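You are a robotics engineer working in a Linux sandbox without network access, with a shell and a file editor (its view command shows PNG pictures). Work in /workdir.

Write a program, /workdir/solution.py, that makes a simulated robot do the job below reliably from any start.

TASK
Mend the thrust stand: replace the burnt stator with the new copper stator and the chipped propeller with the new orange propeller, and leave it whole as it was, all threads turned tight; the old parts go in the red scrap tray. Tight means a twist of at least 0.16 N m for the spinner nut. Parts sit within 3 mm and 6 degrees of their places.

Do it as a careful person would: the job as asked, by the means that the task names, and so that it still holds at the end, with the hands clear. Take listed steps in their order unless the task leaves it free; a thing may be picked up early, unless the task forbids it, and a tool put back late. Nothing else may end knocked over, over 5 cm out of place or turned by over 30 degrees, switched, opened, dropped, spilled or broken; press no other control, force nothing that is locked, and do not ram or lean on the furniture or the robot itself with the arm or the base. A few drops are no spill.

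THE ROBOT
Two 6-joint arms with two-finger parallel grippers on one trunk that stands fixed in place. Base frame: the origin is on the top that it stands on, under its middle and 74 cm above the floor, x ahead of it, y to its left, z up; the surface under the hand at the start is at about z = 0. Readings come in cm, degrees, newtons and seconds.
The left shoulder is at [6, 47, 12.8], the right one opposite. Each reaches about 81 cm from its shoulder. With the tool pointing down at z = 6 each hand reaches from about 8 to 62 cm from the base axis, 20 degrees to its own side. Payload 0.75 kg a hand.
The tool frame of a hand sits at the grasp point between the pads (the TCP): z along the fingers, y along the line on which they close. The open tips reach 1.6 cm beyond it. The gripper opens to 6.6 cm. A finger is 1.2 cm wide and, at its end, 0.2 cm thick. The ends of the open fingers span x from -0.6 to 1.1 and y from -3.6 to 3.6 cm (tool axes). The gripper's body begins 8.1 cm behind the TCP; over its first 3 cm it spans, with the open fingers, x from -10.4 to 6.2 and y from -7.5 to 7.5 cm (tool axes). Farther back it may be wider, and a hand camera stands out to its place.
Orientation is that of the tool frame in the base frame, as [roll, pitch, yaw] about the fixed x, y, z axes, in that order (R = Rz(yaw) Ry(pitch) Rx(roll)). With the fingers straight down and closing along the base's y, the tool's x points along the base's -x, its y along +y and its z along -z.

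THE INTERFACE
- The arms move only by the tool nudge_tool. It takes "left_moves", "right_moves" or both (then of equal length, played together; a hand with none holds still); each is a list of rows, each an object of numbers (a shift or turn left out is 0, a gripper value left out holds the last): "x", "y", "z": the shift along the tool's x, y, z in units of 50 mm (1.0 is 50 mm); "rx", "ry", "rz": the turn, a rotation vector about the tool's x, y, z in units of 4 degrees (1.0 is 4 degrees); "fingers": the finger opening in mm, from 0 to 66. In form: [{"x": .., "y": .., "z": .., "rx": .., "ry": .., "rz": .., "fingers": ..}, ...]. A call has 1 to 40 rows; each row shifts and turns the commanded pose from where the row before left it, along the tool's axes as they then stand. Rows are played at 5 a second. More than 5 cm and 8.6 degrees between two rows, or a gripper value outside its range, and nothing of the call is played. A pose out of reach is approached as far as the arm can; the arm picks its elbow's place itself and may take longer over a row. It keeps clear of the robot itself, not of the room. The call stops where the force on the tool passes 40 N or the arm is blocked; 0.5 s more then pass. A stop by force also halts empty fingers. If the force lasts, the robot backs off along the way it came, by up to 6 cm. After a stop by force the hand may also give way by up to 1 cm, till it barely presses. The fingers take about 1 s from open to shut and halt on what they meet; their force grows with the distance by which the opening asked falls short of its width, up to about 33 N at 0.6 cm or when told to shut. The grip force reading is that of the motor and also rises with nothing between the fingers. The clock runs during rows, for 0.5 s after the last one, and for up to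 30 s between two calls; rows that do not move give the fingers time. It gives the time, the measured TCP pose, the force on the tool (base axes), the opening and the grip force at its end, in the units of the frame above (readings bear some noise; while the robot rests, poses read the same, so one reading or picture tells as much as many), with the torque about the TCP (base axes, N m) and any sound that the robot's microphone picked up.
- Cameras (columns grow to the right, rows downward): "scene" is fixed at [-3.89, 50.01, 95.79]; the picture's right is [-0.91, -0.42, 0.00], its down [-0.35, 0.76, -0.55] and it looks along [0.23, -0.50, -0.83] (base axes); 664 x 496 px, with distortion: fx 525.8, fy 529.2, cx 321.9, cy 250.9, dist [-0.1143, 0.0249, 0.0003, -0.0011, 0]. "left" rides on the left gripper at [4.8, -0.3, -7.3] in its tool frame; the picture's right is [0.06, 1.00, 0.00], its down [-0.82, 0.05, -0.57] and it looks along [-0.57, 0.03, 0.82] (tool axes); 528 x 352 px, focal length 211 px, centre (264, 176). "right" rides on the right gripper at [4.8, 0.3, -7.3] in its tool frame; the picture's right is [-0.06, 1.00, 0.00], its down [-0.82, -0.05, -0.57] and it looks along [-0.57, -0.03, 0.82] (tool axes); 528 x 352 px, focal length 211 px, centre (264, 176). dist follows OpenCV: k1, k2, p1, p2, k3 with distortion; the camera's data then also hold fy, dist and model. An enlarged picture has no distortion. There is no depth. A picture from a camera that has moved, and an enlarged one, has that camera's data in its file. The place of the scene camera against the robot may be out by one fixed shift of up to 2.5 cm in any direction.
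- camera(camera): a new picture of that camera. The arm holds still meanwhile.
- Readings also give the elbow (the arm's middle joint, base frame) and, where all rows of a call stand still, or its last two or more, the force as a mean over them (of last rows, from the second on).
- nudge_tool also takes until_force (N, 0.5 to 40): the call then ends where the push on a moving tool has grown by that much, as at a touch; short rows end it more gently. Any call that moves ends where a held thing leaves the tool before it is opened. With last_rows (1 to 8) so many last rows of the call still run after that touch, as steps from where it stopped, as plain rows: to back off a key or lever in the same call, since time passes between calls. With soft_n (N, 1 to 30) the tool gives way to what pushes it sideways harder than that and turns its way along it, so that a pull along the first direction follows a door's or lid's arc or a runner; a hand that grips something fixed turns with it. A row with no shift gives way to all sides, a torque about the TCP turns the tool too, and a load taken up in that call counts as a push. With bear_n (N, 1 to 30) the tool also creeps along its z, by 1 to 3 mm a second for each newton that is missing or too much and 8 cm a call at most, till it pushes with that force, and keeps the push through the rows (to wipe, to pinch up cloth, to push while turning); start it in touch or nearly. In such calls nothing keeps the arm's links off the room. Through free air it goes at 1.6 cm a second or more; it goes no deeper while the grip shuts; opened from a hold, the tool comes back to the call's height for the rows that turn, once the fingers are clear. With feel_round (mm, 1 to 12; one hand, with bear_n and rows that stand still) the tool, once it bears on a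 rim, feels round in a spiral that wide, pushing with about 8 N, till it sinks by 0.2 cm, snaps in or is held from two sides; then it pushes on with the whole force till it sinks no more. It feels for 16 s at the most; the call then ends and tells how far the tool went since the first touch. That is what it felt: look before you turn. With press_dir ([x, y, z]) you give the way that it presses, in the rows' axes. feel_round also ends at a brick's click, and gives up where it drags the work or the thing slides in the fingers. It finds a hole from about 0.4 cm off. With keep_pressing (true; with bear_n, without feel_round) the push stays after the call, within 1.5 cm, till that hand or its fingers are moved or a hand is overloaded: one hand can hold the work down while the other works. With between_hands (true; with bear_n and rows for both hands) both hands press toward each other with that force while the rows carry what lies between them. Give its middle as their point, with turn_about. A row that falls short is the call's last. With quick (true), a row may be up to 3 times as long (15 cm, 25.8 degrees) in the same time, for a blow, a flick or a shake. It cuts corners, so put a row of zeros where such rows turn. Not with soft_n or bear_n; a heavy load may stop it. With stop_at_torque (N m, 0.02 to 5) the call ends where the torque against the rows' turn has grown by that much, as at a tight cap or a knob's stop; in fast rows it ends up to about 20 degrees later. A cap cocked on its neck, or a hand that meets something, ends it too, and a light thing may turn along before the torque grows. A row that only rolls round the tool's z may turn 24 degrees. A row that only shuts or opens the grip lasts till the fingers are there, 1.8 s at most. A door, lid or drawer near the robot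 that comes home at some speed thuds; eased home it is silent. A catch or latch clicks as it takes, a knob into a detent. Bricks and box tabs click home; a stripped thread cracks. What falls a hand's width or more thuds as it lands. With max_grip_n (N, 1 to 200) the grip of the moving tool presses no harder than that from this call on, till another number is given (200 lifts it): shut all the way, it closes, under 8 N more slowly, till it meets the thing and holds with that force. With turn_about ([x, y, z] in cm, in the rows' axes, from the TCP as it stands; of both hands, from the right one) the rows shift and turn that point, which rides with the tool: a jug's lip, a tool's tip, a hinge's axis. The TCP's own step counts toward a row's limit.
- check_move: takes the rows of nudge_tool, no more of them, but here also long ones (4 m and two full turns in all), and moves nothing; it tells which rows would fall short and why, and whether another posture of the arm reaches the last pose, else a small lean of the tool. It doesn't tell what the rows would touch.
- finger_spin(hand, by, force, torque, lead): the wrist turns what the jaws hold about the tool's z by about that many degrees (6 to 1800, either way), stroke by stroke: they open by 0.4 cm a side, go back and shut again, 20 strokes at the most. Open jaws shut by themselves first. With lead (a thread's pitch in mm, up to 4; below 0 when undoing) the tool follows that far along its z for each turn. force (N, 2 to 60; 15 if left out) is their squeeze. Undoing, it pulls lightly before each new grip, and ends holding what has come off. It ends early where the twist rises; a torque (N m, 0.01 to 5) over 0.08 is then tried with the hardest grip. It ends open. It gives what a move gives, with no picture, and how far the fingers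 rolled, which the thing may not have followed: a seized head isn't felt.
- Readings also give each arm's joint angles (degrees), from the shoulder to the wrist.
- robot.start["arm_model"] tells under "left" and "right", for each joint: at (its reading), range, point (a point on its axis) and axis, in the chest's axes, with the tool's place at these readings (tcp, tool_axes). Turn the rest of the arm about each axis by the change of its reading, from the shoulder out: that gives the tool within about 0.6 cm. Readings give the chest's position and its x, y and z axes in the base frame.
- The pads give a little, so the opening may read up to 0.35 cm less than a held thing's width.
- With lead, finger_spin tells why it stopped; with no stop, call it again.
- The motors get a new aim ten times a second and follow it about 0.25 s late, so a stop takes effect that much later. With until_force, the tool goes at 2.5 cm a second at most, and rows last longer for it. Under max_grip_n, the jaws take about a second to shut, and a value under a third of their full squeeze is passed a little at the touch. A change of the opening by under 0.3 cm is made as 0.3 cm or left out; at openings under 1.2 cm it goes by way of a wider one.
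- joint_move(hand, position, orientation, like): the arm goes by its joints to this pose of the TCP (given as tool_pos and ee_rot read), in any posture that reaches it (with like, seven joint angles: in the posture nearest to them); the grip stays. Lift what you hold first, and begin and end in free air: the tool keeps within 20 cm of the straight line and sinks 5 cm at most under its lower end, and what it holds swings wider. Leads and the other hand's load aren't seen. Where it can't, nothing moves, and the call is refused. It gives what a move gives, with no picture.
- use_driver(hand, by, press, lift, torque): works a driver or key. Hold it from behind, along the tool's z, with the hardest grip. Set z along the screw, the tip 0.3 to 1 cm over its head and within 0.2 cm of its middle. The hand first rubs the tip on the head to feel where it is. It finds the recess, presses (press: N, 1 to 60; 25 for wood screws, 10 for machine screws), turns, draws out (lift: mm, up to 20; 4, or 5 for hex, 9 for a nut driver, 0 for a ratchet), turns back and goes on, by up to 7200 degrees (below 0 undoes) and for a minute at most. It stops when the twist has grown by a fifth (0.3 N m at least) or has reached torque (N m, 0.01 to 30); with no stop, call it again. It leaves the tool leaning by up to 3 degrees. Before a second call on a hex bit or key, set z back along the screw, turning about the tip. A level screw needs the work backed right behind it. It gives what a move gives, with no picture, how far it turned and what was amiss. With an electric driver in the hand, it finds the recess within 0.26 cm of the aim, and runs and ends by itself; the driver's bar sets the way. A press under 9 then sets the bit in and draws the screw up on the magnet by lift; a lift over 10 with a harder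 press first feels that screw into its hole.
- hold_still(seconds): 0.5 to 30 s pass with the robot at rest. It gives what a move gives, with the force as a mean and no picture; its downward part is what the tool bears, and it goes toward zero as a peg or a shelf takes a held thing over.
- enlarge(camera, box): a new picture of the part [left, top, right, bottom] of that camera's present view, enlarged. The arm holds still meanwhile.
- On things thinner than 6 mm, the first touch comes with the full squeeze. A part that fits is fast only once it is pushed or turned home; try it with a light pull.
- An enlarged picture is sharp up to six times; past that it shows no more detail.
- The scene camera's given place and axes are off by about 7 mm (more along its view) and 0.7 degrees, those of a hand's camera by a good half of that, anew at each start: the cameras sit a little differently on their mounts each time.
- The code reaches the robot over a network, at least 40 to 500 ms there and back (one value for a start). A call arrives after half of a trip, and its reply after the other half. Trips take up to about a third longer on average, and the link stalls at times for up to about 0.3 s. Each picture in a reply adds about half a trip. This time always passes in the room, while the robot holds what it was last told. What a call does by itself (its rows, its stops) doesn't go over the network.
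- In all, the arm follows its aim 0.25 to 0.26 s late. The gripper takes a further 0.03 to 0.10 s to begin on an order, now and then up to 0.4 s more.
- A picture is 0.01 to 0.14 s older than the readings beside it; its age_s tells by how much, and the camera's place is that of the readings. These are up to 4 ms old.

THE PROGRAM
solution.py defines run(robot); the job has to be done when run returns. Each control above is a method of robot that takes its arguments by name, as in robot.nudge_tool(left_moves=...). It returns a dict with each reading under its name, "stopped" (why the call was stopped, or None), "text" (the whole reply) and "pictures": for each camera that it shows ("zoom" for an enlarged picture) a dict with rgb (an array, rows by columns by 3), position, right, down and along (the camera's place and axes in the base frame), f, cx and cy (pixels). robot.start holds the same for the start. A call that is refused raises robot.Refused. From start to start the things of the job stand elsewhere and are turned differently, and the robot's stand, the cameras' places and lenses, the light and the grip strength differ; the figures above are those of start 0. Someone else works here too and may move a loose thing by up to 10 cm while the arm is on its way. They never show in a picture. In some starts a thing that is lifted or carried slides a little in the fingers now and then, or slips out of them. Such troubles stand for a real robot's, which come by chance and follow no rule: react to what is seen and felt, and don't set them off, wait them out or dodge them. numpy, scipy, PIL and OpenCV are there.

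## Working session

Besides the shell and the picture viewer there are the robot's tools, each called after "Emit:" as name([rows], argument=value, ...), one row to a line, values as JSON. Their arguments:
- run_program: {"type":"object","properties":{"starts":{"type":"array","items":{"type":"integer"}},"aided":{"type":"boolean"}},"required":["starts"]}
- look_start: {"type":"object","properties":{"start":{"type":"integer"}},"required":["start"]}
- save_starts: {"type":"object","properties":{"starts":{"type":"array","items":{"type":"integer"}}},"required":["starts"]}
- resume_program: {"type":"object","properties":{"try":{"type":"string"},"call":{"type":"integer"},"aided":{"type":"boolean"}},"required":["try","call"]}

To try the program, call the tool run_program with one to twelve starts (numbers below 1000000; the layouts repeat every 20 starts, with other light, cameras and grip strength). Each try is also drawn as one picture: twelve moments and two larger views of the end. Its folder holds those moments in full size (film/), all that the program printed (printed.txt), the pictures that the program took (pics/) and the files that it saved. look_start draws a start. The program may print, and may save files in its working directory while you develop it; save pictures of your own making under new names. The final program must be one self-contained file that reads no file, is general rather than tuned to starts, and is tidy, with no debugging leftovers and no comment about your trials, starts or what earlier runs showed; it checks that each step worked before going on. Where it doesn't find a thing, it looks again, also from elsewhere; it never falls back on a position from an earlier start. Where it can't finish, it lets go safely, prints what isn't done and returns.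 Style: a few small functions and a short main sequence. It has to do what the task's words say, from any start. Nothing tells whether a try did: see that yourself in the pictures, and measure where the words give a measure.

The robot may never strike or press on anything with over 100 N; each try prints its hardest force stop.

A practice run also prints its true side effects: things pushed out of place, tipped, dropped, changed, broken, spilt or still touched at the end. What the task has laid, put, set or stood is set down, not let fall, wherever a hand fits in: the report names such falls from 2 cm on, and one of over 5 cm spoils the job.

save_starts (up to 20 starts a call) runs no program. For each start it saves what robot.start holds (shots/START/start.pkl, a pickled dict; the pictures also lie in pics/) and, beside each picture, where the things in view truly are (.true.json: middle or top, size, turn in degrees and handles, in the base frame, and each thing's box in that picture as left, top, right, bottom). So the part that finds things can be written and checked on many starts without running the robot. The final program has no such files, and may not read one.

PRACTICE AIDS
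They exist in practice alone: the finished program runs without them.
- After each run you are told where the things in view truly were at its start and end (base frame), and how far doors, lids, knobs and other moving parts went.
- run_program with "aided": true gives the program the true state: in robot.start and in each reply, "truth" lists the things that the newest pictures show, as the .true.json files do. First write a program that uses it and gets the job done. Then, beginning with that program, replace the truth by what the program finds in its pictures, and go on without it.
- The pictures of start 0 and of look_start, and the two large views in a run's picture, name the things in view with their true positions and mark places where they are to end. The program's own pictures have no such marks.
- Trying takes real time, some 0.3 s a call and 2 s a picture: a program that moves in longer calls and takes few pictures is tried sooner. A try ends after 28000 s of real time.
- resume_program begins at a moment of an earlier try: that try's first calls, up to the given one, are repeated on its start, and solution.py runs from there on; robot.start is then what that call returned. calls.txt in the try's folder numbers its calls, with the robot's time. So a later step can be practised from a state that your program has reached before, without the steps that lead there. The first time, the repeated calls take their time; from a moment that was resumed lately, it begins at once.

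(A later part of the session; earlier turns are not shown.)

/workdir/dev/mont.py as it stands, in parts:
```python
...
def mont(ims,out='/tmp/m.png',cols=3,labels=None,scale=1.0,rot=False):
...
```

Emit:
run_program(starts=[200,201,202,203,204,205,206,207,208,209,210,211], aided=true)

```text
start 200: the program ran to its end; ended at 1027 s after 530 calls; force stops 0; side effects: none; picture: runs/038_start200/film.png
truly, at the start (base frame, cm): new copper stator middle [15.0, -18.6, 1.2], turned 33.0 degrees; motor bell middle [30.0, -8.0, 8.5], turned -90.0 degrees; knurled drive hub middle [30.0, -8.0, 10.7], turned -90.0 degrees; new orange propeller middle [32.9, -29.7, 0.6], turned -126.0 degrees; red prop washer middle [30.0, -8.0, 12.8], turned -90.0 degrees; spinner nut middle [30.0, -8.0, 14.9], turned -90.0 degrees; burnt stator middle [30.0, -8.0, 7.8], turned -90.0 degrees; chipped propeller middle [30.0, -8.0, 11.9], turned -90.0 degrees; red scrap tray top [38.4, 26.3, 0.4], turned -89.0 degrees; red scrap tray middle [38.4, 26.3, 1.5], turned -89.0 degrees; thrust stand leaflet middle [60.5, -1.8, 13.3], turned -87.0 degrees
truly, at the end (base frame, cm): new copper stator middle [30.0, -8.0, 7.8], turned 30.0 degrees; motor bell middle [30.0, -7.9, 8.5], turned -90.0 degrees; knurled drive hub middle [30.0, -8.0, 10.7], turned -89.0 degrees; new orange propeller middle [30.0, -8.0, 11.9], turned -91.0 degrees; red prop washer middle [30.1, -8.0, 12.8], turned -90.0 degrees; spinner nut middle [30.0, -8.0, 14.9], turned 164.0 degrees; burnt stator middle [40.6, 26.3, 1.6], turned 0.0 degrees; chipped propeller middle [35.1, 26.3, 1.0], turned -90.0 degrees; red scrap tray top [38.4, 26.3, 0.4], turned -89.0 degrees; red scrap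 tray middle [38.4, 26.3, 1.5], turned -89.0 degrees
   [call 518 nudge_tool stopped: stopped in row 23 (right hand): the torque grew by the amount asked; the commanded pose is now the measured one]
   [call 526 nudge_tool stopped: stopped in row 3 (right hand): the torque grew by the amount asked; the commanded pose is now the measured one]
The thrust stand is mended.

start 201: the program ran to its end; ended at 1017 s after 594 calls; force stops 0; side effects: none; picture: runs/038_start201/film.png
truly, at the start (base frame, cm): new copper stator middle [41.4, -34.5, 1.2], turned -23.0 degrees; motor bell middle [35.0, -3.0, 8.5], turned -90.0 degrees; knurled drive hub middle [35.0, -3.0, 10.7], turned -90.0 degrees; new orange propeller middle [16.7, -20.3, 0.6], turned -155.0 degrees; red prop washer middle [35.0, -3.0, 12.8], turned -90.0 degrees; spinner nut middle [35.0, -3.0, 14.9], turned -90.0 degrees; chipped propeller middle [35.0, -3.0, 11.9], turned -90.0 degrees; red scrap tray top [30.3, 27.8, 0.4], turned -89.0 degrees; red scrap tray middle [30.3, 27.8, 1.5], turned -89.0 degrees
truly, at the end (base frame, cm): new copper stator middle [34.9, -3.0, 7.8], turned -120.0 degrees; motor bell middle [35.0, -3.0, 8.5], turned -90.0 degrees; knurled drive hub middle [35.0, -3.1, 10.7], turned -90.0 degrees; new orange propeller middle [35.0, -2.9, 11.9], turned -91.0 degrees; red prop washer middle [35.0, -3.0, 12.8], turned 158.0 degrees; spinner nut middle [35.0, -3.0, 14.9], turned 54.0 degrees; burnt stator middle [27.4, 27.7, 1.6], turned 1.0 degrees; chipped propeller middle [33.1, 27.5, 1.0], turned -90.0 degrees; red scrap tray top [30.3, 27.8, 0.4], turned -89.0 degrees; red scrap tray middle [30.3, 27.8, 1.5], turned -89.0 degrees
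   [call 584 nudge_tool stopped: stopped in row 17 (right hand): the torque grew by the amount asked; the commanded pose is now the measured one]
   [call 590 nudge_tool stopped: stopped in row 3 (right hand): the torque grew by the amount asked; the commanded pose is now the measured one]
The thrust stand is mended.

start 202: the program ran to its end; ended at 1196 s after 598 calls; force stops 0; side effects: none; picture: runs/038_start202/film.png
truly, at the start (base frame, cm): new copper stator middle [24.6, -16.4, 1.2], turned -163.0 degrees; motor bell middle [25.0, 2.0, 8.5], turned -90.0 degrees; knurled drive hub middle [25.0, 2.0, 10.7], turned -90.0 degrees; new orange propeller middle [27.2, -30.2, 0.6], turned 174.0 degrees; red prop washer middle [25.0, 2.0, 12.8], turned -90.0 degrees; spinner nut middle [25.0, 2.0, 14.9], turned -90.0 degrees; burnt stator middle [25.0, 2.0, 7.8], turned -90.0 degrees; chipped propeller middle [25.0, 2.0, 11.9], turned -90.0 degrees; red scrap tray top [30.5, 29.5, 0.4], turned -91.0 degrees; red scrap tray middle [30.5, 29.5, 1.5], turned -91.0 degrees; thrust stand leaflet middle [54.7, -8.5, 13.3], turned -88.0 degrees
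truly, at the end (base frame, cm): new copper stator middle [25.1, 2.0, 7.8], turned -150.0 degrees; motor bell middle [25.0, 2.0, 8.5], turned -91.0 degrees; knurled drive hub middle [25.0, 2.0, 10.7], turned -112.0 degrees; new orange propeller middle [25.0, 2.0, 11.9], turned -91.0 degrees; red prop washer middle [25.0, 1.9, 12.8], turned -96.0 degrees; spinner nut middle [25.0, 2.0, 14.9], turned -158.0 degrees; burnt stator middle [33.0, 29.4, 1.6], turned 0.0 degrees; chipped propeller middle [27.6, 29.4, 1.0], turned -90.0 degrees; red scrap tray top [30.5, 29.5, 0.4], turned -91.0 degrees; red scrap tray middle [30.5, 29.5, 1.5], turned -91.0 degrees; thrust stand leaflet middle [54.7, -8.5, 13.3], turned -88.0 degrees
   [call 279 nudge_tool stopped: stopped in row 16 (left hand): the held thing left the tool; the commanded pose is now the measured one]
Trying again: the burnt stator has slipped from the fingers
Trying again: the new copper stator has been moved
   [call 588 nudge_tool stopped: stopped in row 35 (left hand): the torque grew by the amount asked; the commanded pose is now the measured one]
   [call 594 nudge_tool stopped: stopped in row 3 (left hand): the torque grew by the amount asked; the commanded pose is now the measured one]
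The thrust stand is mended.

start 203: the program ran to its end; ended at 916 s after 530 calls; force stops 0; side effects: none; picture: runs/038_start203/film.png
truly, at the start (base frame, cm): new copper stator middle [25.1, -29.8, 1.2], turned 38.0 degrees; motor bell middle [30.0, 2.0, 8.5], turned -90.0 degrees; knurled drive hub middle [30.0, 2.0, 10.7], turned -90.0 degrees; new orange propeller middle [31.2, -11.7, 0.6], turned -170.0 degrees; red prop washer middle [30.0, 2.0, 12.8], turned -90.0 degrees; spinner nut middle [30.0, 2.0, 14.9], turned -90.0 degrees; burnt stator middle [30.0, 2.0, 7.8], turned -90.0 degrees; chipped propeller middle [30.0, 2.0, 11.9], turned -90.0 degrees; red scrap tray top [45.2, 29.6, 0.4], turned -110.0 degrees; thrust stand leaflet middle [58.0, -13.1, 13.3], turned -84.0 degrees; red scrap tray middle [45.2, 29.6, 1.5], turned -110.0 degrees
truly, at the end (base frame, cm): new copper stator middle [30.0, 2.0, 7.8], turned 30.0 degrees; motor bell middle [30.0, 2.1, 8.5], turned -91.0 degrees; knurled drive hub middle [30.0, 2.0, 10.7], turned -91.0 degrees; new orange propeller middle [30.0, 1.9, 11.9], turned -91.0 degrees; red prop washer middle [30.0, 1.9, 12.8], turned -91.0 degrees; spinner nut middle [30.0, 2.0, 14.9], turned 153.0 degrees; burnt stator middle [47.4, 28.8, 1.6], turned -20.0 degrees; chipped propeller middle [42.3, 30.6, 1.0], turned -110.0 degrees; red scrap tray top [45.2, 29.6, 0.4], turned -110.0 degrees; red scrap tray middle [45.2, 29.6, 1.5], turned -110.0 degrees; thrust stand leaflet middle [58.0, -13.1, 13.3], turned -84.0 degrees
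   [call 520 nudge_tool stopped: stopped in row 37 (left hand): the torque grew by the amount asked; the commanded pose is now the measured one]
   [call 526 nudge_tool stopped: stopped in row 4 (left hand): the torque grew by the amount asked; the commanded pose is now the measured one]
The thrust stand is mended.

start 204: the program ran to its end; ended at 1330 s after 660 calls; force stops 0; side effects: none; picture: runs/038_start204/film.png
truly, at the start (base frame, cm): new copper stator middle [22.1, -26.0, 1.2], turned 6.0 degrees; motor bell middle [10.0, -8.0, 8.5], turned -90.0 degrees; knurled drive hub middle [10.0, -8.0, 10.7], turned -90.0 degrees; new orange propeller middle [-7.6, -16.7, 0.6], turned 159.0 degrees; red prop washer middle [10.0, -8.0, 12.8], turned -90.0 degrees; spinner nut middle [10.0, -8.0, 14.9], turned -90.0 degrees; chipped propeller middle [10.0, -8.0, 11.9], turned -90.0 degrees; red scrap tray top [17.4, 22.1, 0.4], turned -79.0 degrees; thrust stand leaflet middle [40.9, -7.1, 13.3], turned -91.0 degrees; red scrap tray middle [17.4, 22.1, 1.5], turned -79.0 degrees
truly, at the end (base frame, cm): new copper stator middle [10.0, -7.9, 7.8], turned -120.0 degrees; motor bell middle [10.0, -7.9, 8.5], turned -91.0 degrees; knurled drive hub middle [10.0, -8.0, 10.7], turned -91.0 degrees; new orange propeller middle [10.0, -8.0, 11.9], turned -91.0 degrees; red prop washer middle [10.0, -8.0, 12.8], turned -90.0 degrees; spinner nut middle [10.0, -8.0, 14.9], turned 73.0 degrees; burnt stator middle [19.7, 21.5, 1.6], turned 11.0 degrees; chipped propeller middle [14.4, 20.8, 1.0], turned -79.0 degrees; red scrap tray top [17.4, 22.1, 0.4], turned -79.0 degrees; red scrap tray middle [17.4, 22.1, 1.5], turned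 -79.0 degrees; thrust stand leaflet middle [40.9, -7.1, 13.3], turned -91.0 degrees
   [call 644 nudge_tool stopped: stopped in row 38 (right hand): the torque grew by the amount asked; the commanded pose is now the measured one]
   [call 651 nudge_tool stopped: stopped in row 3 (right hand): the torque grew by the amount asked; the commanded pose is now the measured one]
The thrust stand is mended.

start 205: the program ran to its end; ended at 945 s after 570 calls; force stops 0; side effects: none; picture: runs/038_start205/film.png
truly, at the start (base frame, cm): new copper stator middle [16.3, -36.5, 1.2], turned -48.0 degrees; motor bell middle [30.0, -8.0, 8.5], turned -90.0 degrees; knurled drive hub middle [30.0, -8.0, 10.7], turned -90.0 degrees; new orange propeller middle [29.2, -25.9, 0.6], turned 162.0 degrees; red prop washer middle [30.0, -8.0, 12.8], turned -90.0 degrees; spinner nut middle [30.0, -8.0, 14.9], turned -90.0 degrees; burnt stator middle [30.0, -8.0, 7.8], turned -90.0 degrees; chipped propeller middle [30.0, -8.0, 11.9], turned -90.0 degrees; red scrap tray top [36.0, 22.4, 0.4], turned -90.0 degrees; thrust stand leaflet middle [58.0, -9.7, 13.3], turned -96.0 degrees; red scrap tray middle [36.0, 22.4, 1.5], turned -90.0 degrees
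truly, at the end (base frame, cm): new copper stator middle [30.1, -8.0, 7.8], turned 29.0 degrees; motor bell middle [30.0, -8.1, 8.5], turned -89.0 degrees; knurled drive hub middle [30.0, -7.9, 10.7], turned -85.0 degrees; new orange propeller middle [30.0, -8.0, 11.9], turned -90.0 degrees; red prop washer middle [30.0, -8.0, 12.8], turned -90.0 degrees; spinner nut middle [30.0, -8.0, 14.9], turned -39.0 degrees; burnt stator middle [38.6, 22.5, 1.6], turned -1.0 degrees; chipped propeller middle [33.1, 22.6, 1.0], turned -93.0 degrees; red scrap tray middle [36.0, 22.4, 1.5], turned -90.0 degrees; thrust stand leaflet middle [58.0, -9.7, 13.3], turned -96.0 degrees
Trying again: the knurled drive hub has been moved
   [call 557 nudge_tool stopped: stopped in row 26 (right hand): the torque grew by the amount asked; the commanded pose is now the measured one]
   [call 566 nudge_tool stopped: stopped in row 4 (right hand): the torque grew by the amount asked; the commanded pose is now the measured one]
The thrust stand is mended.

start 206: the program ran to its end; ended at 1039 s after 608 calls; force stops 0; side effects: none; picture: runs/038_start206/film.png
truly, at the start (base frame, cm): new copper stator middle [48.3, -30.6, 1.2], turned 60.0 degrees; motor bell middle [30.0, 2.0, 8.5], turned -90.0 degrees; knurled drive hub middle [30.0, 2.0, 10.7], turned -90.0 degrees; new orange propeller middle [41.8, -8.7, 0.6], turned 69.0 degrees; red prop washer middle [30.0, 2.0, 12.8], turned -90.0 degrees; spinner nut middle [30.0, 2.0, 14.9], turned -90.0 degrees; burnt stator middle [30.0, 2.0, 7.8], turned -90.0 degrees; chipped propeller middle [30.0, 2.0, 11.9], turned -90.0 degrees; red scrap tray top [31.5, 33.8, 0.4], turned -110.0 degrees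; red scrap tray middle [31.5, 33.8, 1.5], turned -110.0 degrees; thrust stand leaflet middle [62.6, -2.8, 13.3], turned -91.0 degrees
truly, at the end (base frame, cm): new copper stator middle [30.0, 2.0, 7.8], turned 60.0 degrees; motor bell middle [30.0, 2.0, 8.5], turned -89.0 degrees; knurled drive hub middle [30.0, 1.9, 10.7], turned -91.0 degrees; new orange propeller middle [30.0, 1.9, 11.9], turned 89.0 degrees; red prop washer middle [30.0, 1.9, 12.8], turned -90.0 degrees; spinner nut middle [30.0, 2.0, 14.9], turned 83.0 degrees; burnt stator middle [28.5, 34.9, 1.6], turned -21.0 degrees; chipped propeller middle [33.7, 32.7, 1.0], turned -112.0 degrees; red scrap tray top [31.5, 33.8, 0.4], turned -110.0 degrees; red scrap tray middle [31.5, 33.8, 1.5], turned -110.0 degrees
   [call 598 nudge_tool stopped: stopped in row 33 (left hand): the torque grew by the amount asked; the commanded pose is now the measured one]
   [call 604 nudge_tool stopped: stopped in row 3 (left hand): the torque grew by the amount asked; the commanded pose is now the measured one]
The thrust stand is mended.

start 207: the program ran to its end; ended at 947 s after 535 calls; force stops 0; side effects: none; picture: runs/038_start207/film.png
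truly, at the start (base frame, cm): new copper stator middle [14.3, -24.5, 1.2], turned 68.0 degrees; motor bell middle [35.0, -8.0, 8.5], turned -90.0 degrees; knurled drive hub middle [35.0, -8.0, 10.7], turned -90.0 degrees; new orange propeller middle [44.9, -20.8, 0.6], turned 80.0 degrees; red prop washer middle [35.0, -8.0, 12.8], turned -90.0 degrees; spinner nut middle [35.0, -8.0, 14.9], turned -90.0 degrees; burnt stator middle [35.0, -8.0, 7.8], turned -90.0 degrees; chipped propeller middle [35.0, -8.0, 11.9], turned -90.0 degrees; red scrap tray top [35.3, 26.2, 0.4], turned -89.0 degrees; red scrap tray middle [35.3, 26.2, 1.5], turned -89.0 degrees
truly, at the end (base frame, cm): new copper stator middle [35.0, -8.0, 7.8], turned 60.0 degrees; motor bell middle [35.0, -8.0, 8.5], turned -89.0 degrees; knurled drive hub middle [35.0, -8.0, 10.7], turned -90.0 degrees; new orange propeller middle [35.0, -8.1, 11.9], turned 89.0 degrees; red prop washer middle [35.0, -8.1, 12.8], turned -90.0 degrees; spinner nut middle [35.0, -8.0, 14.9], turned 41.0 degrees; burnt stator middle [32.7, 25.9, 1.6], turned -2.0 degrees; chipped propeller middle [38.0, 25.6, 1.0], turned -92.0 degrees; red scrap tray top [35.3, 26.2, 0.4], turned -89.0 degrees; red scrap tray middle [35.3, 26.2, 1.5], turned -89.0 degrees
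   [call 524 nudge_tool stopped: stopped in row 38 (right hand): the torque grew by the amount asked; the commanded pose is now the measured one]
   [call 531 nudge_tool stopped: stopped in row 3 (right hand): the torque grew by the amount asked; the commanded pose is now the measured one]
The thrust stand is mended.

start 208: the program ran to its end; ended at 1001 s after 561 calls; force stops 0; side effects: none; picture: runs/038_start208/film.png
truly, at the start (base frame, cm): new copper stator middle [45.2, -15.8, 1.2], turned 98.0 degrees; motor bell middle [35.0, -3.0, 8.5], turned -90.0 degrees; knurled drive hub middle [35.0, -3.0, 10.7], turned -90.0 degrees; new orange propeller middle [24.5, -28.1, 0.6], turned 124.0 degrees; red prop washer middle [35.0, -3.0, 12.8], turned -90.0 degrees; spinner nut middle [35.0, -3.0, 14.9], turned -90.0 degrees; burnt stator middle [35.0, -3.0, 7.8], turned -90.0 degrees; chipped propeller middle [35.0, -3.0, 11.9], turned -90.0 degrees; red scrap tray top [27.5, 25.0, 0.4], turned -70.0 degrees; red scrap tray middle [27.5, 25.0, 1.5], turned -70.0 degrees
truly, at the end (base frame, cm): new copper stator middle [35.1, -3.0, 7.8], turned 150.0 degrees; motor bell middle [35.0, -2.9, 8.5], turned -90.0 degrees; knurled drive hub middle [35.0, -3.1, 10.7], turned -90.0 degrees; new orange propeller middle [35.0, -3.1, 11.9], turned -91.0 degrees; red prop washer middle [35.0, -3.1, 12.8], turned -91.0 degrees; spinner nut middle [35.0, -3.0, 14.9], turned 94.0 degrees; burnt stator middle [29.6, 25.6, 1.6], turned 21.0 degrees; chipped propeller middle [24.3, 23.7, 1.0], turned 110.0 degrees; red scrap tray top [27.5, 25.0, 0.4], turned -70.0 degrees; red scrap tray middle [27.5, 25.0, 1.5], turned -70.0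 degrees
   [call 551 nudge_tool stopped: stopped in row 19 (right hand): the torque grew by the amount asked; the commanded pose is now the measured one]
   [call 557 nudge_tool stopped: stopped in row 3 (right hand): the torque grew by the amount asked; the commanded pose is now the measured one]
The thrust stand is mended.

start 209: the program ran to its end; ended at 951 s after 547 calls; force stops 0; side effects: none; picture: runs/038_start209/film.png
truly, at the start (base frame, cm): new copper stator middle [29.5, -27.5, 1.2], turned -164.0 degrees; motor bell middle [30.0, -8.0, 8.5], turned -90.0 degrees; knurled drive hub middle [30.0, -8.0, 10.7], turned -90.0 degrees; new orange propeller middle [40.7, -47.4, 0.6], turned -25.0 degrees; red prop washer middle [30.0, -8.0, 12.8], turned -90.0 degrees; spinner nut middle [30.0, -8.0, 14.9], turned -90.0 degrees; burnt stator middle [30.0, -8.0, 7.8], turned -90.0 degrees; chipped propeller middle [30.0, -8.0, 11.9], turned -90.0 degrees; red scrap tray top [33.7, 27.4, 0.4], turned -85.0 degrees; thrust stand leaflet middle [51.4, -16.7, 13.3], turned -102.0 degrees; red scrap tray middle [33.7, 27.4, 1.5], turned -85.0 degrees
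truly, at the end (base frame, cm): new copper stator middle [30.0, -8.0, 7.8], turned -150.0 degrees; motor bell middle [30.0, -8.0, 8.5], turned -90.0 degrees; knurled drive hub middle [30.0, -8.0, 10.7], turned -90.0 degrees; new orange propeller middle [30.0, -8.0, 11.9], turned 89.0 degrees; red prop washer middle [30.0, -8.0, 12.8], turned -90.0 degrees; spinner nut middle [30.0, -8.0, 14.9], turned 43.0 degrees; burnt stator middle [35.9, 27.4, 1.6], turned 6.0 degrees; chipped propeller middle [30.5, 26.6, 1.0], turned -84.0 degrees; red scrap tray top [33.7, 27.4, 0.4], turned -85.0 degrees; red scrap tray middle [33.7, 27.4, 1.5], turned -85.0 degrees; thrust stand leaflet middle [51.4, -16.7, 13.3], turned -102.0 degrees
   [call 531 nudge_tool stopped: stopped in row 39 (right hand): the torque grew by the amount asked; the commanded pose is now the measured one]
   [call 541 nudge_tool stopped: stopped in row 3 (right hand): the torque grew by the amount asked; the commanded pose is now the measured one]
The thrust stand is mended.

start 210: the program ran to its end; ended at 218 s after 108 calls; force stops 0; side effects: none; picture: runs/038_start210/film.png
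truly, at the start (base frame, cm): new copper stator middle [15.7, -11.7, 1.2], turned -22.0 degrees; motor bell middle [30.0, -8.0, 8.5], turned -90.0 degrees; knurled drive hub middle [30.0, -8.0, 10.7], turned -90.0 degrees; new orange propeller middle [40.4, -37.2, 0.6], turned 168.0 degrees; red prop washer middle [30.0, -8.0, 12.8], turned -90.0 degrees; spinner nut middle [30.0, -8.0, 14.9], turned -90.0 degrees; burnt stator middle [30.0, -8.0, 7.8], turned -90.0 degrees; chipped propeller middle [30.0, -8.0, 11.9], turned -90.0 degrees; red scrap tray top [26.4, 26.2, 0.4], turned -91.0 degrees; red scrap tray middle [26.4, 26.2, 1.5], turned -91.0 degrees; thrust stand leaflet middle [63.4, -3.7, 13.3], turned -89.0 degrees
truly, at the end (base frame, cm): new copper stator middle [15.7, -11.7, 1.2], turned -22.0 degrees; motor bell middle [30.0, -8.0, 8.5], turned -90.0 degrees; knurled drive hub middle [30.0, -8.0, 10.7], turned -90.0 degrees; new orange propeller middle [40.4, -37.2, 0.6], turned 168.0 degrees; red prop washer middle [30.0, -8.0, 12.8], turned -90.0 degrees; spinner nut middle [30.0, -8.0, 14.9], turned -90.0 degrees; burnt stator middle [30.0, -8.0, 7.8], turned -90.0 degrees; chipped propeller middle [30.0, -8.0, 11.9], turned -90.0 degrees; red scrap tray top [26.4, 26.2, 0.4], turned -91.0 degrees; red scrap tray middle [26.4, 26.2, 1.5], turned -91.0 degrees
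Stopped: the left hand does not see the stand well enough
Not done: put aside the spinner nut; put aside the red prop washer; scrap the chipped propeller; put aside the knurled drive hub; put aside the motor bell; scrap the burnt stator; mount the new copper stator; mount the motor bell; mount the knurled drive hub; mount the new orange propeller; mount the red prop washer; mount the spinner nut

start 211: the program ran to its end; ended at 1124 s after 548 calls; force stops 0; side effects: none; picture: runs/038_start211/film.png
truly, at the start (base frame, cm): new copper stator middle [17.3, -23.6, 1.2], turned 103.0 degrees; motor bell middle [30.0, 2.0, 8.5], turned -90.0 degrees; knurled drive hub middle [30.0, 2.0, 10.7], turned -90.0 degrees; new orange propeller middle [12.3, 3.1, 0.6], turned -74.0 degrees; red prop washer middle [30.0, 2.0, 12.8], turned -90.0 degrees; spinner nut middle [30.0, 2.0, 14.9], turned -90.0 degrees; burnt stator middle [30.0, 2.0, 7.8], turned -90.0 degrees; chipped propeller middle [30.0, 2.0, 11.9], turned -90.0 degrees; red scrap tray top [43.6, 34.5, 0.4], turned -109.0 degrees; red scrap tray middle [43.6, 34.5, 1.5], turned -109.0 degrees; thrust stand leaflet middle [57.7, -5.3, 13.3], turned -91.0 degrees
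truly, at the end (base frame, cm): new copper stator middle [30.0, 2.0, 7.8], turned 90.0 degrees; motor bell middle [30.0, 2.1, 8.5], turned -89.0 degrees; knurled drive hub middle [30.0, 2.1, 10.7], turned -89.0 degrees; new orange propeller middle [30.0, 2.0, 11.9], turned 89.0 degrees; red prop washer middle [30.0, 2.0, 12.8], turned -89.0 degrees; spinner nut middle [30.0, 2.0, 14.9], turned -116.0 degrees; burnt stator middle [45.3, 32.3, 1.6], turned -18.0 degrees; chipped propeller middle [40.0, 34.0, 1.0], turned -109.0 degrees; red scrap tray top [43.6, 34.5, 0.4], turned -109.0 degrees; red scrap tray middle [43.6, 34.5, 1.5], turned -109.0 degrees
   [call 537 nudge_tool stopped: stopped in row 37 (left hand): the torque grew by the amount asked; the commanded pose is now the measured one]
   [call 544 nudge_tool stopped: stopped in row 3 (left hand): the torque grew by the amount asked; the commanded pose is now the measured one]
The thrust stand is mended.
```

```bash
cd /workdir && ls runs/038_start210 && ls runs/038_start210/pics | head -80 && cat runs/038_start210/out.txt | cut -c1-220 | head -120; cat dev/mont.py dev/replay.py
```

```text
calls.txt
film
film.png
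log.pkl
out.txt
pics
printed.txt
solution.py
000_left.json
000_left.png
000_right.json
000_right.png
000_scene.json
000_scene.png
003_zoom.json
003_zoom.png
004_zoom.json
004_zoom.png
007_left.json
007_left.png
009_left.json
009_left.png
011_left.json
011_left.png
015_left.json
015_left.png
017_left.json
017_left.png
020_left.json
020_left.png
025_zoom.json
025_zoom.png
026_zoom.json
026_zoom.png
029_right.json
029_right.png
032_zoom.json
032_zoom.png
033_zoom.json
033_zoom.png
036_right.json
036_right.png
038_right.json
038_right.png
040_right.json
040_right.png
043_right.json
043_right.png
045_right.json
045_right.png
051_zoom.json
051_zoom.png
054_zoom.json
054_zoom.png
056_zoom.json
056_zoom.png
059_zoom.json
059_zoom.png
061_zoom.json
061_zoom.png
064_zoom.json
064_zoom.png
067_zoom.json
067_zoom.png
069_zoom.json
069_zoom.png
073_zoom.json
073_zoom.png
076_zoom.json
076_zoom.png
079_zoom.json
079_zoom.png
082_zoom.json
082_zoom.png
084_zoom.json
084_zoom.png
087_zoom.json
087_zoom.png
089_zoom.json
089_zoom.png
092_zoom.json
092_zoom.png
094_zoom.json
094_zoom.png
097_zoom.json
097_zoom.png
099_zoom.json
099_zoom.png
   0  > explore t=0.0
   5    find_fingers -> None 1.00 [-0.00  0.01 -0.30]
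  23    find_fingers -> None 0.00 [-0.00  0.00  0.00]
  29    find_fingers -> None 0.94 [ 0.11 -0.22 -0.17]
  56    calibrate right True -> None <[30.18 -8.19  0.00] -0.1 t0.0> views 7 err [ 0.00  0.38  0.19 -2.09  0.34  0.06  0.00  0.00 -0.04  0.08  0.19 -0.05 -0.01  0.13  0.05]
 106    ! calibrate Failed('the left hand does not see the stand well enough')
 106    ! explore Failed('the left hand does not see the stand well enough')
 106  > withdraw t=
import sys,pickle,numpy as np
from PIL import Image, ImageDraw
def mont(ims,out='/tmp/m.png',cols=3,labels=None,scale=1.0,rot=False):
    ims=[Image.fromarray(np.ascontiguousarray(i[::-1,::-1] if rot else i)) if isinstance(i,np.ndarray) else i for i in ims]
    w,h=int(max(i.width for i in ims)*scale),int(max(i.height for i in ims)*scale)
    M=Image.new('RGB',(w*min(cols,len(ims)),h*((len(ims)+cols-1)//cols)))
    for n,i in enumerate(ims):
        i=i.resize((int(i.width*scale),int(i.height*scale)),Image.LANCZOS) if scale!=1 else i.copy()
        if labels: ImageDraw.Draw(i).text((4,4),str(labels[n]),fill=(255,255,0))
        M.paste(i,((n%cols)*w,(n//cols)*h))
    M.save(out)
def pics(path):
    L=pickle.load(open(path,'rb'))
    return [(i,c,p,e[2]) for i,e in enumerate(L) for c,p in e[2].get('pictures',{}).items()]
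"""replay(run, upto) -> (globals, job): replays a run's own solution.py on its log; job.allviews lists the views"""
import pickle,os,sys,io,contextlib,numpy as np
class Stop(BaseException): pass
def replay(run,upto=10**9,patch=None):
    d='/workdir/runs/'+run; log=pickle.load(open(d+'/log.pkl','rb')); os.makedirs('/tmp/rp',exist_ok=True); cwd=os.getcwd(); os.chdir('/tmp/rp')
    import types; m=types.ModuleType('x'); sys.modules['x']=m; g=m.__dict__; exec(open(d+'/solution.py').read(),g)
    class R:
        Refused=RuntimeError
        def __getattr__(s,n): raise Stop()
    L=g['_Log'](R(),log[:upto+1]); g['LOG']=L; V={}; look=g['Arm'].look; J=[]
    def look2(s,*a,**k):
        v=look(s,*a,**k); v.side=s.side; v.truth=dict(L.truth); v.lens=s.lens; V[len(L.log)-1]=v; return v
    g['Arm'].look=look2; init=g['Job'].__init__
    def init2(s,*a): J.append(s); init(s,*a)
    g['Job'].__init__=init2
    if patch: patch(g)
    with contextlib.redirect_stdout(io.StringIO()):
        try: g['_run'](L)
        except (Exception,Stop) as e: pass
    os.chdir(cwd); J[0].allviews=V; return g,J[0]
```

```bash
cd /workdir && python3 - <<'E'
import sys; sys.path.insert(0,'dev')
from mont import *
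from PIL import Image
fs=['000_left','003_zoom','004_zoom','011_left','025_zoom','026_zoom','073_zoom','076_zoom','079_zoom','082_zoom','084_zoom','087_zoom','051_zoom','054_zoom','000_right','032_zoom']
mont([Image.open('runs/038_start210/pics/%s.png'%f).convert('RGB').resize((528,352)) for f in fs],cols=4,labels=fs,scale=0.8)
E
```

```text
(no output)
```

View /tmp/m.png

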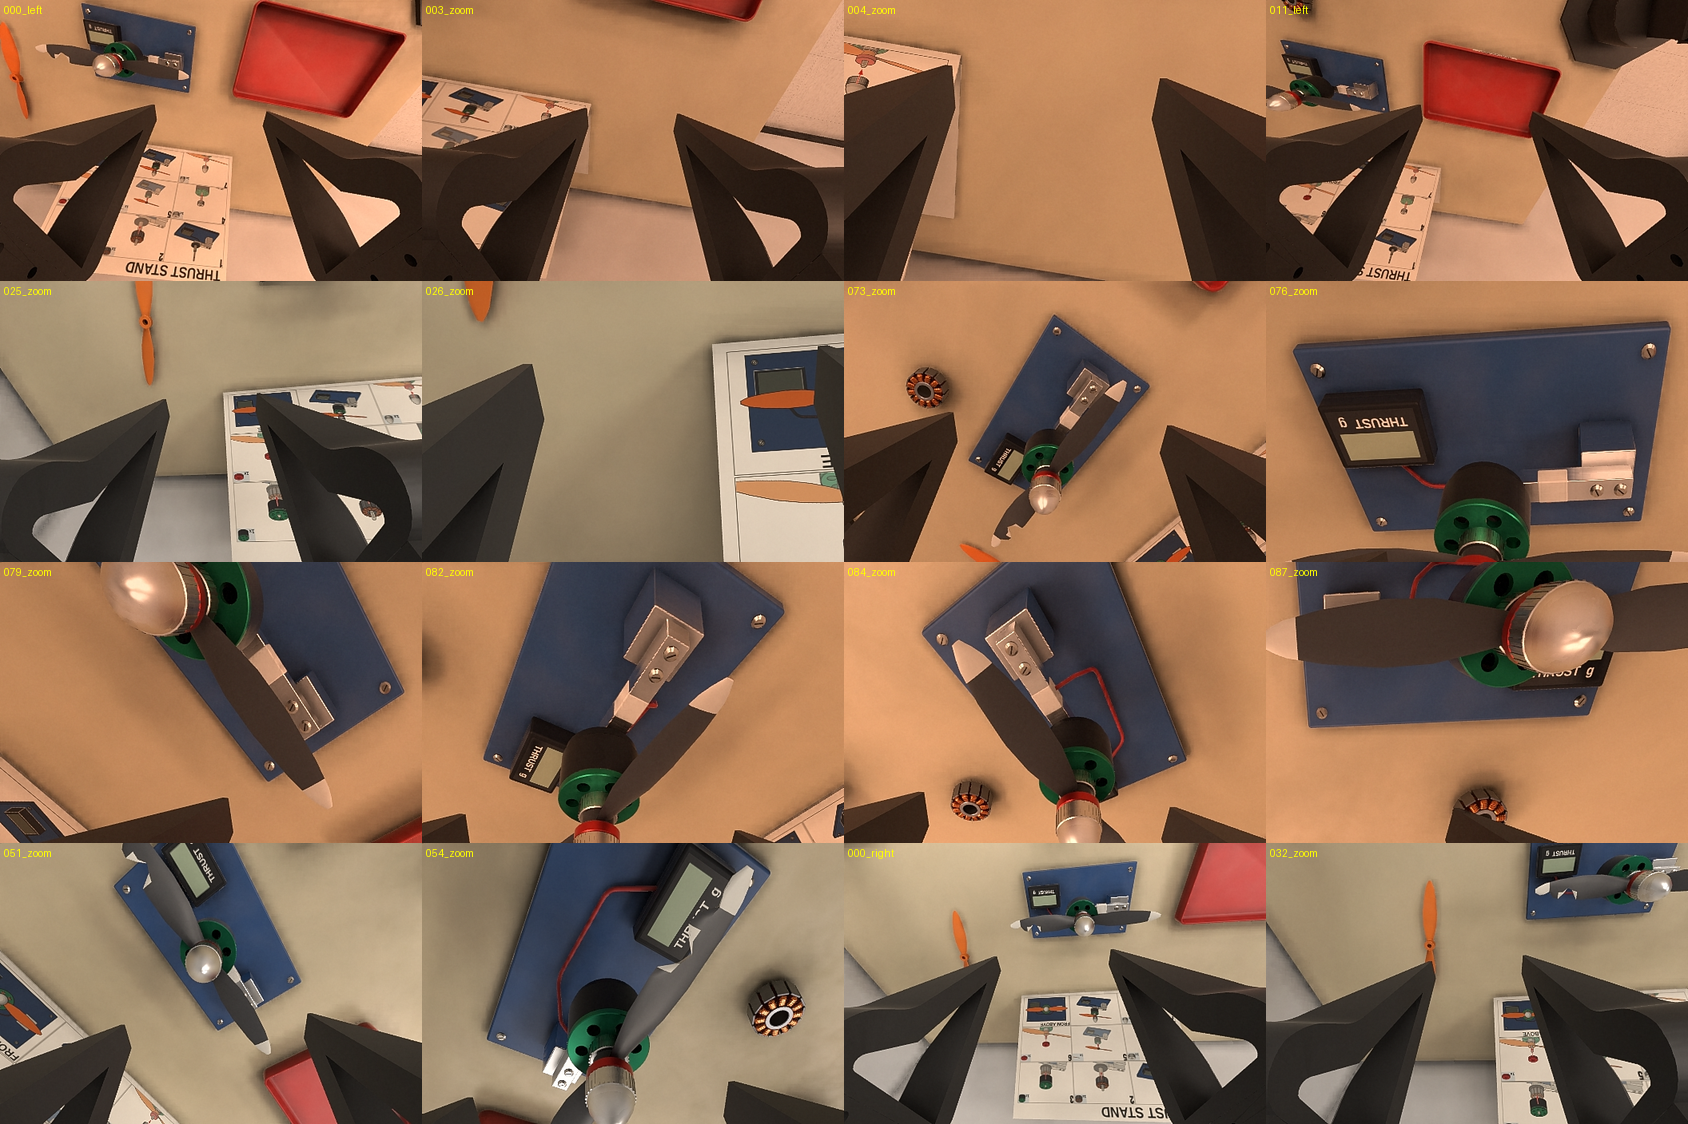

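```bash
cd /workdir && ls shots | wc -l; ls shots | tr '\n' ' '; ls runs | wc -l; python3 - <<'E'
import glob,numpy as np,cv2,re
from PIL import Image
seen={}
for d in sorted(glob.glob('runs/*_start*'))+sorted(glob.glob('shots/*')):
    n=int(re.findall(r'\d+',d)[-1])
    if n not in seen and glob.glob(d+'/pics/000_left.png'): seen[n]=d
print(len(seen))
def ratio(rgb,a,b): return np.log((rgb[...,a]+8)/(rgb[...,b]+8))
def even(rgb):
    s=cv2.GaussianBlur(np.log(rgb+12),(0,0),1.0); return np.hypot(*np.gradient(s,axis=(0,1))).max(-1)<0.025
rows=[]
for n,d in sorted(seen.items()):
    for c in ('left','right'):
        rgb=np.array(Image.open(d+'/pics/000_%s.png'%c).convert('RGB')).astype(np.float32)
        m=even(rgb)&(rgb.max(-1)>80); m[150:]=0
        a,b=ratio(rgb,0,1)[m],ratio(rgb,1,2)[m]
        rows.append((n,c,np.median(a),np.median(b),np.median(rgb.max(-1)[m])))
R=np.array([r[2:] for r in rows])
print(np.percentile(R,[0,1,5,25,50,75,95,99,100],axis=0).round(3))
for r in sorted(rows,key=lambda r:-r[2])[:12]: print(r)
for r in sorted(rows,key=lambda r:r[2]+r[3])[:8]: print(r)
E
```

```text
20
0 1 10 11 12 13 14 15 16 17 18 19 2 3 4 5 6 7 8 9 186
123
[[-4.7000e-02 -2.7000e-02  1.2400e+02]
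 [-2.3000e-02 -1.1000e-02  1.3045e+02]
 [ 0.0000e+00  4.9000e-02  1.3800e+02]
 [ 3.9000e-02  1.2600e-01  1.5700e+02]
 [ 6.1000e-02  1.5300e-01  1.6950e+02]
 [ 8.6000e-02  1.8100e-01  1.8375e+02]
 [ 1.2400e-01  2.1400e-01  2.0875e+02]
 [ 1.5400e-01  2.3500e-01  2.1965e+02]
 [ 3.4100e-01  3.6000e-01  2.4900e+02]]
(210, 'left', np.float32(0.34138626), np.float32(0.36044142), np.float32(206.0))
(203, 'right', np.float32(0.1711482), np.float32(0.21484478), np.float32(160.0))
(112, 'left', np.float32(0.16220441), np.float32(0.24183571), np.float32(165.0))
(167, 'left', np.float32(0.14310084), np.float32(0.20294087), np.float32(184.0))
(196, 'right', np.float32(0.13353144), np.float32(0.19135094), np.float32(190.0))
(2, 'right', np.float32(0.13185212), np.float32(0.1895418), np.float32(162.0))
(150, 'right', np.float32(0.1314224), np.float32(0.19044697), np.float32(183.0))
(179, 'left', np.float32(0.1314224), np.float32(0.17811988), np.float32(210.0))
(167, 'right', np.float32(0.1289921), np.float32(0.20194134), np.float32(187.0))
(1, 'right', np.float32(0.12762395), np.float32(0.20294087), np.float32(211.0))
(133, 'right', np.float32(0.12568818), np.float32(0.23457225), np.float32(135.0))
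(134, 'right', np.float32(0.12386948), np.float32(0.23155873), np.float32(191.0))
(5, 'left', np.float32(-0.04679213), np.float32(-0.010204166), np.float32(158.0))
(185, 'left', np.float32(-0.0130720865), np.float32(-0.027151005), np.float32(194.0))
(205, 'left', np.float32(0.0049383095), np.float32(-0.01960846), np.float32(174.0))
(4, 'left', np.float32(0.0), np.float32(-0.011764856), np.float32(173.0))
(105, 'left', np.float32(-0.02285813), np.float32(0.01190486), np.float32(167.0))
(204, 'left', np.float32(0.0), np.float32(0.0), np.float32(156.0))
(104, 'left', np.float32(-0.008547071), np.float32(0.018692179), np.float32(178.0))
(165, 'left', np.float32(0.0), np.float32(0.012048327), np.float32(168.0))
```

Emit:
save_starts(starts=[5000,5001,5002,5003,5004,5005,5006,5007,5008,5009,5010,5011,5012,5013,5014,5015,5016,5017,5018,5019])

```text
shots/5000: start.pkl, pics/000_scene.true.json, pics/000_right.true.json, pics/000_left.true.json
shots/5001: start.pkl, pics/000_scene.true.json, pics/000_right.true.json, pics/000_left.true.json
shots/5002: start.pkl, pics/000_scene.true.json, pics/000_right.true.json, pics/000_left.true.json
shots/5003: start.pkl, pics/000_scene.true.json, pics/000_right.true.json, pics/000_left.true.json
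shots/5004: start.pkl, pics/000_scene.true.json, pics/000_right.true.json, pics/000_left.true.json
shots/5005: start.pkl, pics/000_scene.true.json, pics/000_right.true.json, pics/000_left.true.json
shots/5006: start.pkl, pics/000_scene.true.json, pics/000_right.true.json, pics/000_left.true.json
shots/5007: start.pkl, pics/000_scene.true.json, pics/000_right.true.json, pics/000_left.true.json
shots/5008: start.pkl, pics/000_scene.true.json, pics/000_right.true.json, pics/000_left.true.json
shots/5009: start.pkl, pics/000_scene.true.json, pics/000_right.true.json, pics/000_left.true.json
shots/5010: start.pkl, pics/000_scene.true.json, pics/000_right.true.json, pics/000_left.true.json
shots/5011: start.pkl, pics/000_scene.true.json, pics/000_right.true.json, pics/000_left.true.json
shots/5012: start.pkl, pics/000_scene.true.json, pics/000_right.true.json, pics/000_left.true.json
shots/5013: start.pkl, pics/000_scene.true.json, pics/000_right.true.json, pics/000_left.true.json
shots/5014: start.pkl, pics/000_scene.true.json, pics/000_right.true.json, pics/000_left.true.json
shots/5015: start.pkl, pics/000_scene.true.json, pics/000_right.true.json, pics/000_left.true.json
shots/5016: start.pkl, pics/000_scene.true.json, pics/000_right.true.json, pics/000_left.true.json
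shots/5017: start.pkl, pics/000_scene.true.json, pics/000_right.true.json, pics/000_left.true.json
shots/5018: start.pkl, pics/000_scene.true.json, pics/000_right.true.json, pics/000_left.true.json
shots/5019: start.pkl, pics/000_scene.true.json, pics/000_right.true.json, pics/000_left.true.json
```

Emit:
save_starts(starts=[5020,5021,5022,5023,5024,5025,5026,5027,5028,5029,5030,5031,5032,5033,5034,5035,5036,5037,5038,5039])

```text
shots/5020: start.pkl, pics/000_scene.true.json, pics/000_right.true.json, pics/000_left.true.json
shots/5021: start.pkl, pics/000_scene.true.json, pics/000_right.true.json, pics/000_left.true.json
shots/5022: start.pkl, pics/000_scene.true.json, pics/000_right.true.json, pics/000_left.true.json
shots/5023: start.pkl, pics/000_scene.true.json, pics/000_right.true.json, pics/000_left.true.json
shots/5024: start.pkl, pics/000_scene.true.json, pics/000_right.true.json, pics/000_left.true.json
shots/5025: start.pkl, pics/000_scene.true.json, pics/000_right.true.json, pics/000_left.true.json
shots/5026: start.pkl, pics/000_scene.true.json, pics/000_right.true.json, pics/000_left.true.json
shots/5027: start.pkl, pics/000_scene.true.json, pics/000_right.true.json, pics/000_left.true.json
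shots/5028: start.pkl, pics/000_scene.true.json, pics/000_right.true.json, pics/000_left.true.json
shots/5029: start.pkl, pics/000_scene.true.json, pics/000_right.true.json, pics/000_left.true.json
shots/5030: start.pkl, pics/000_scene.true.json, pics/000_right.true.json, pics/000_left.true.json
shots/5031: start.pkl, pics/000_scene.true.json, pics/000_right.true.json, pics/000_left.true.json
shots/5032: start.pkl, pics/000_scene.true.json, pics/000_right.true.json, pics/000_left.true.json
shots/5033: start.pkl, pics/000_scene.true.json, pics/000_right.true.json, pics/000_left.true.json
shots/5034: start.pkl, pics/000_scene.true.json, pics/000_right.true.json, pics/000_left.true.json
shots/5035: start.pkl, pics/000_scene.true.json, pics/000_right.true.json, pics/000_left.true.json
shots/5036: start.pkl, pics/000_scene.true.json, pics/000_right.true.json, pics/000_left.true.json
shots/5037: start.pkl, pics/000_scene.true.json, pics/000_right.true.json, pics/000_left.true.json
shots/5038: start.pkl, pics/000_scene.true.json, pics/000_right.true.json, pics/000_left.true.json
shots/5039: start.pkl, pics/000_scene.true.json, pics/000_right.true.json, pics/000_left.true.json
```

Emit:
save_starts(starts=[5040,5041,5042,5043,5044,5045,5046,5047,5048,5049,5050,5051,5052,5053,5054,5055,5056,5057,5058,5059])

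```text
shots/5040: start.pkl, pics/000_scene.true.json, pics/000_right.true.json, pics/000_left.true.json
shots/5041: start.pkl, pics/000_scene.true.json, pics/000_right.true.json, pics/000_left.true.json
shots/5042: start.pkl, pics/000_scene.true.json, pics/000_right.true.json, pics/000_left.true.json
shots/5043: start.pkl, pics/000_scene.true.json, pics/000_right.true.json, pics/000_left.true.json
shots/5044: start.pkl, pics/000_scene.true.json, pics/000_right.true.json, pics/000_left.true.json
shots/5045: start.pkl, pics/000_scene.true.json, pics/000_right.true.json, pics/000_left.true.json
shots/5046: start.pkl, pics/000_scene.true.json, pics/000_right.true.json, pics/000_left.true.json
shots/5047: start.pkl, pics/000_scene.true.json, pics/000_right.true.json, pics/000_left.true.json
shots/5048: start.pkl, pics/000_scene.true.json, pics/000_right.true.json, pics/000_left.true.json
shots/5049: start.pkl, pics/000_scene.true.json, pics/000_right.true.json, pics/000_left.true.json
shots/5050: start.pkl, pics/000_scene.true.json, pics/000_right.true.json, pics/000_left.true.json
shots/5051: start.pkl, pics/000_scene.true.json, pics/000_right.true.json, pics/000_left.true.json
shots/5052: start.pkl, pics/000_scene.true.json, pics/000_right.true.json, pics/000_left.true.json
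shots/5053: start.pkl, pics/000_scene.true.json, pics/000_right.true.json, pics/000_left.true.json
shots/5054: start.pkl, pics/000_scene.true.json, pics/000_right.true.json, pics/000_left.true.json
shots/5055: start.pkl, pics/000_scene.true.json, pics/000_right.true.json, pics/000_left.true.json
shots/5056: start.pkl, pics/000_scene.true.json, pics/000_right.true.json, pics/000_left.true.json
shots/5057: start.pkl, pics/000_scene.true.json, pics/000_right.true.json, pics/000_left.true.json
shots/5058: start.pkl, pics/000_scene.true.json, pics/000_right.true.json, pics/000_left.true.json
shots/5059: start.pkl, pics/000_scene.true.json, pics/000_right.true.json, pics/000_left.true.json
```

Emit:
save_starts(starts=[5060,5061,5062,5063,5064,5065,5066,5067,5068,5069,5070,5071,5072,5073,5074,5075,5076,5077,5078,5079])

```text
shots/5060: start.pkl, pics/000_scene.true.json, pics/000_right.true.json, pics/000_left.true.json
shots/5061: start.pkl, pics/000_scene.true.json, pics/000_right.true.json, pics/000_left.true.json
shots/5062: start.pkl, pics/000_scene.true.json, pics/000_right.true.json, pics/000_left.true.json
shots/5063: start.pkl, pics/000_scene.true.json, pics/000_right.true.json, pics/000_left.true.json
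shots/5064: start.pkl, pics/000_scene.true.json, pics/000_right.true.json, pics/000_left.true.json
shots/5065: start.pkl, pics/000_scene.true.json, pics/000_right.true.json, pics/000_left.true.json
shots/5066: start.pkl, pics/000_scene.true.json, pics/000_right.true.json, pics/000_left.true.json
shots/5067: start.pkl, pics/000_scene.true.json, pics/000_right.true.json, pics/000_left.true.json
shots/5068: start.pkl, pics/000_scene.true.json, pics/000_right.true.json, pics/000_left.true.json
shots/5069: start.pkl, pics/000_scene.true.json, pics/000_right.true.json, pics/000_left.true.json
shots/5070: start.pkl, pics/000_scene.true.json, pics/000_right.true.json, pics/000_left.true.json
shots/5071: start.pkl, pics/000_scene.true.json, pics/000_right.true.json, pics/000_left.true.json
shots/5072: start.pkl, pics/000_scene.true.json, pics/000_right.true.json, pics/000_left.true.json
shots/5073: start.pkl, pics/000_scene.true.json, pics/000_right.true.json, pics/000_left.true.json
shots/5074: start.pkl, pics/000_scene.true.json, pics/000_right.true.json, pics/000_left.true.json
shots/5075: start.pkl, pics/000_scene.true.json, pics/000_right.true.json, pics/000_left.true.json
shots/5076: start.pkl, pics/000_scene.true.json, pics/000_right.true.json, pics/000_left.true.json
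shots/5077: start.pkl, pics/000_scene.true.json, pics/000_right.true.json, pics/000_left.true.json
shots/5078: start.pkl, pics/000_scene.true.json, pics/000_right.true.json, pics/000_left.true.json
shots/5079: start.pkl, pics/000_scene.true.json, pics/000_right.true.json, pics/000_left.true.json
```

Emit:
save_starts(starts=[5080,5081,5082,5083,5084,5085,5086,5087,5088,5089,5090,5091,5092,5093,5094,5095,5096,5097,5098,5099])

```text
shots/5080: start.pkl, pics/000_scene.true.json, pics/000_right.true.json, pics/000_left.true.json
shots/5081: start.pkl, pics/000_scene.true.json, pics/000_right.true.json, pics/000_left.true.json
shots/5082: start.pkl, pics/000_scene.true.json, pics/000_right.true.json, pics/000_left.true.json
shots/5083: start.pkl, pics/000_scene.true.json, pics/000_right.true.json, pics/000_left.true.json
shots/5084: start.pkl, pics/000_scene.true.json, pics/000_right.true.json, pics/000_left.true.json
shots/5085: start.pkl, pics/000_scene.true.json, pics/000_right.true.json, pics/000_left.true.json
shots/5086: start.pkl, pics/000_scene.true.json, pics/000_right.true.json, pics/000_left.true.json
shots/5087: start.pkl, pics/000_scene.true.json, pics/000_right.true.json, pics/000_left.true.json
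shots/5088: start.pkl, pics/000_scene.true.json, pics/000_right.true.json, pics/000_left.true.json
shots/5089: start.pkl, pics/000_scene.true.json, pics/000_right.true.json, pics/000_left.true.json
shots/5090: start.pkl, pics/000_scene.true.json, pics/000_right.true.json, pics/000_left.true.json
shots/5091: start.pkl, pics/000_scene.true.json, pics/000_right.true.json, pics/000_left.true.json
shots/5092: start.pkl, pics/000_scene.true.json, pics/000_right.true.json, pics/000_left.true.json
shots/5093: start.pkl, pics/000_scene.true.json, pics/000_right.true.json, pics/000_left.true.json
shots/5094: start.pkl, pics/000_scene.true.json, pics/000_right.true.json, pics/000_left.true.json
shots/5095: start.pkl, pics/000_scene.true.json, pics/000_right.true.json, pics/000_left.true.json
shots/5096: start.pkl, pics/000_scene.true.json, pics/000_right.true.json, pics/000_left.true.json
shots/5097: start.pkl, pics/000_scene.true.json, pics/000_right.true.json, pics/000_left.true.json
shots/5098: start.pkl, pics/000_scene.true.json, pics/000_right.true.json, pics/000_left.true.json
shots/5099: start.pkl, pics/000_scene.true.json, pics/000_right.true.json, pics/000_left.true.json
```

Emit:
save_starts(starts=[5100,5101,5102,5103,5104,5105,5106,5107,5108,5109,5110,5111,5112,5113,5114,5115,5116,5117,5118,5119])

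```text
shots/5100: start.pkl, pics/000_scene.true.json, pics/000_right.true.json, pics/000_left.true.json
shots/5101: start.pkl, pics/000_scene.true.json, pics/000_right.true.json, pics/000_left.true.json
shots/5102: start.pkl, pics/000_scene.true.json, pics/000_right.true.json, pics/000_left.true.json
shots/5103: start.pkl, pics/000_scene.true.json, pics/000_right.true.json, pics/000_left.true.json
shots/5104: start.pkl, pics/000_scene.true.json, pics/000_right.true.json, pics/000_left.true.json
shots/5105: start.pkl, pics/000_scene.true.json, pics/000_right.true.json, pics/000_left.true.json
shots/5106: start.pkl, pics/000_scene.true.json, pics/000_right.true.json, pics/000_left.true.json
shots/5107: start.pkl, pics/000_scene.true.json, pics/000_right.true.json, pics/000_left.true.json
shots/5108: start.pkl, pics/000_scene.true.json, pics/000_right.true.json, pics/000_left.true.json
shots/5109: start.pkl, pics/000_scene.true.json, pics/000_right.true.json, pics/000_left.true.json
shots/5110: start.pkl, pics/000_scene.true.json, pics/000_right.true.json, pics/000_left.true.json
shots/5111: start.pkl, pics/000_scene.true.json, pics/000_right.true.json, pics/000_left.true.json
shots/5112: start.pkl, pics/000_scene.true.json, pics/000_right.true.json, pics/000_left.true.json
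shots/5113: start.pkl, pics/000_scene.true.json, pics/000_right.true.json, pics/000_left.true.json
shots/5114: start.pkl, pics/000_scene.true.json, pics/000_right.true.json, pics/000_left.true.json
shots/5115: start.pkl, pics/000_scene.true.json, pics/000_right.true.json, pics/000_left.true.json
shots/5116: start.pkl, pics/000_scene.true.json, pics/000_right.true.json, pics/000_left.true.json
shots/5117: start.pkl, pics/000_scene.true.json, pics/000_right.true.json, pics/000_left.true.json
shots/5118: start.pkl, pics/000_scene.true.json, pics/000_right.true.json, pics/000_left.true.json
shots/5119: start.pkl, pics/000_scene.true.json, pics/000_right.true.json, pics/000_left.true.json
```

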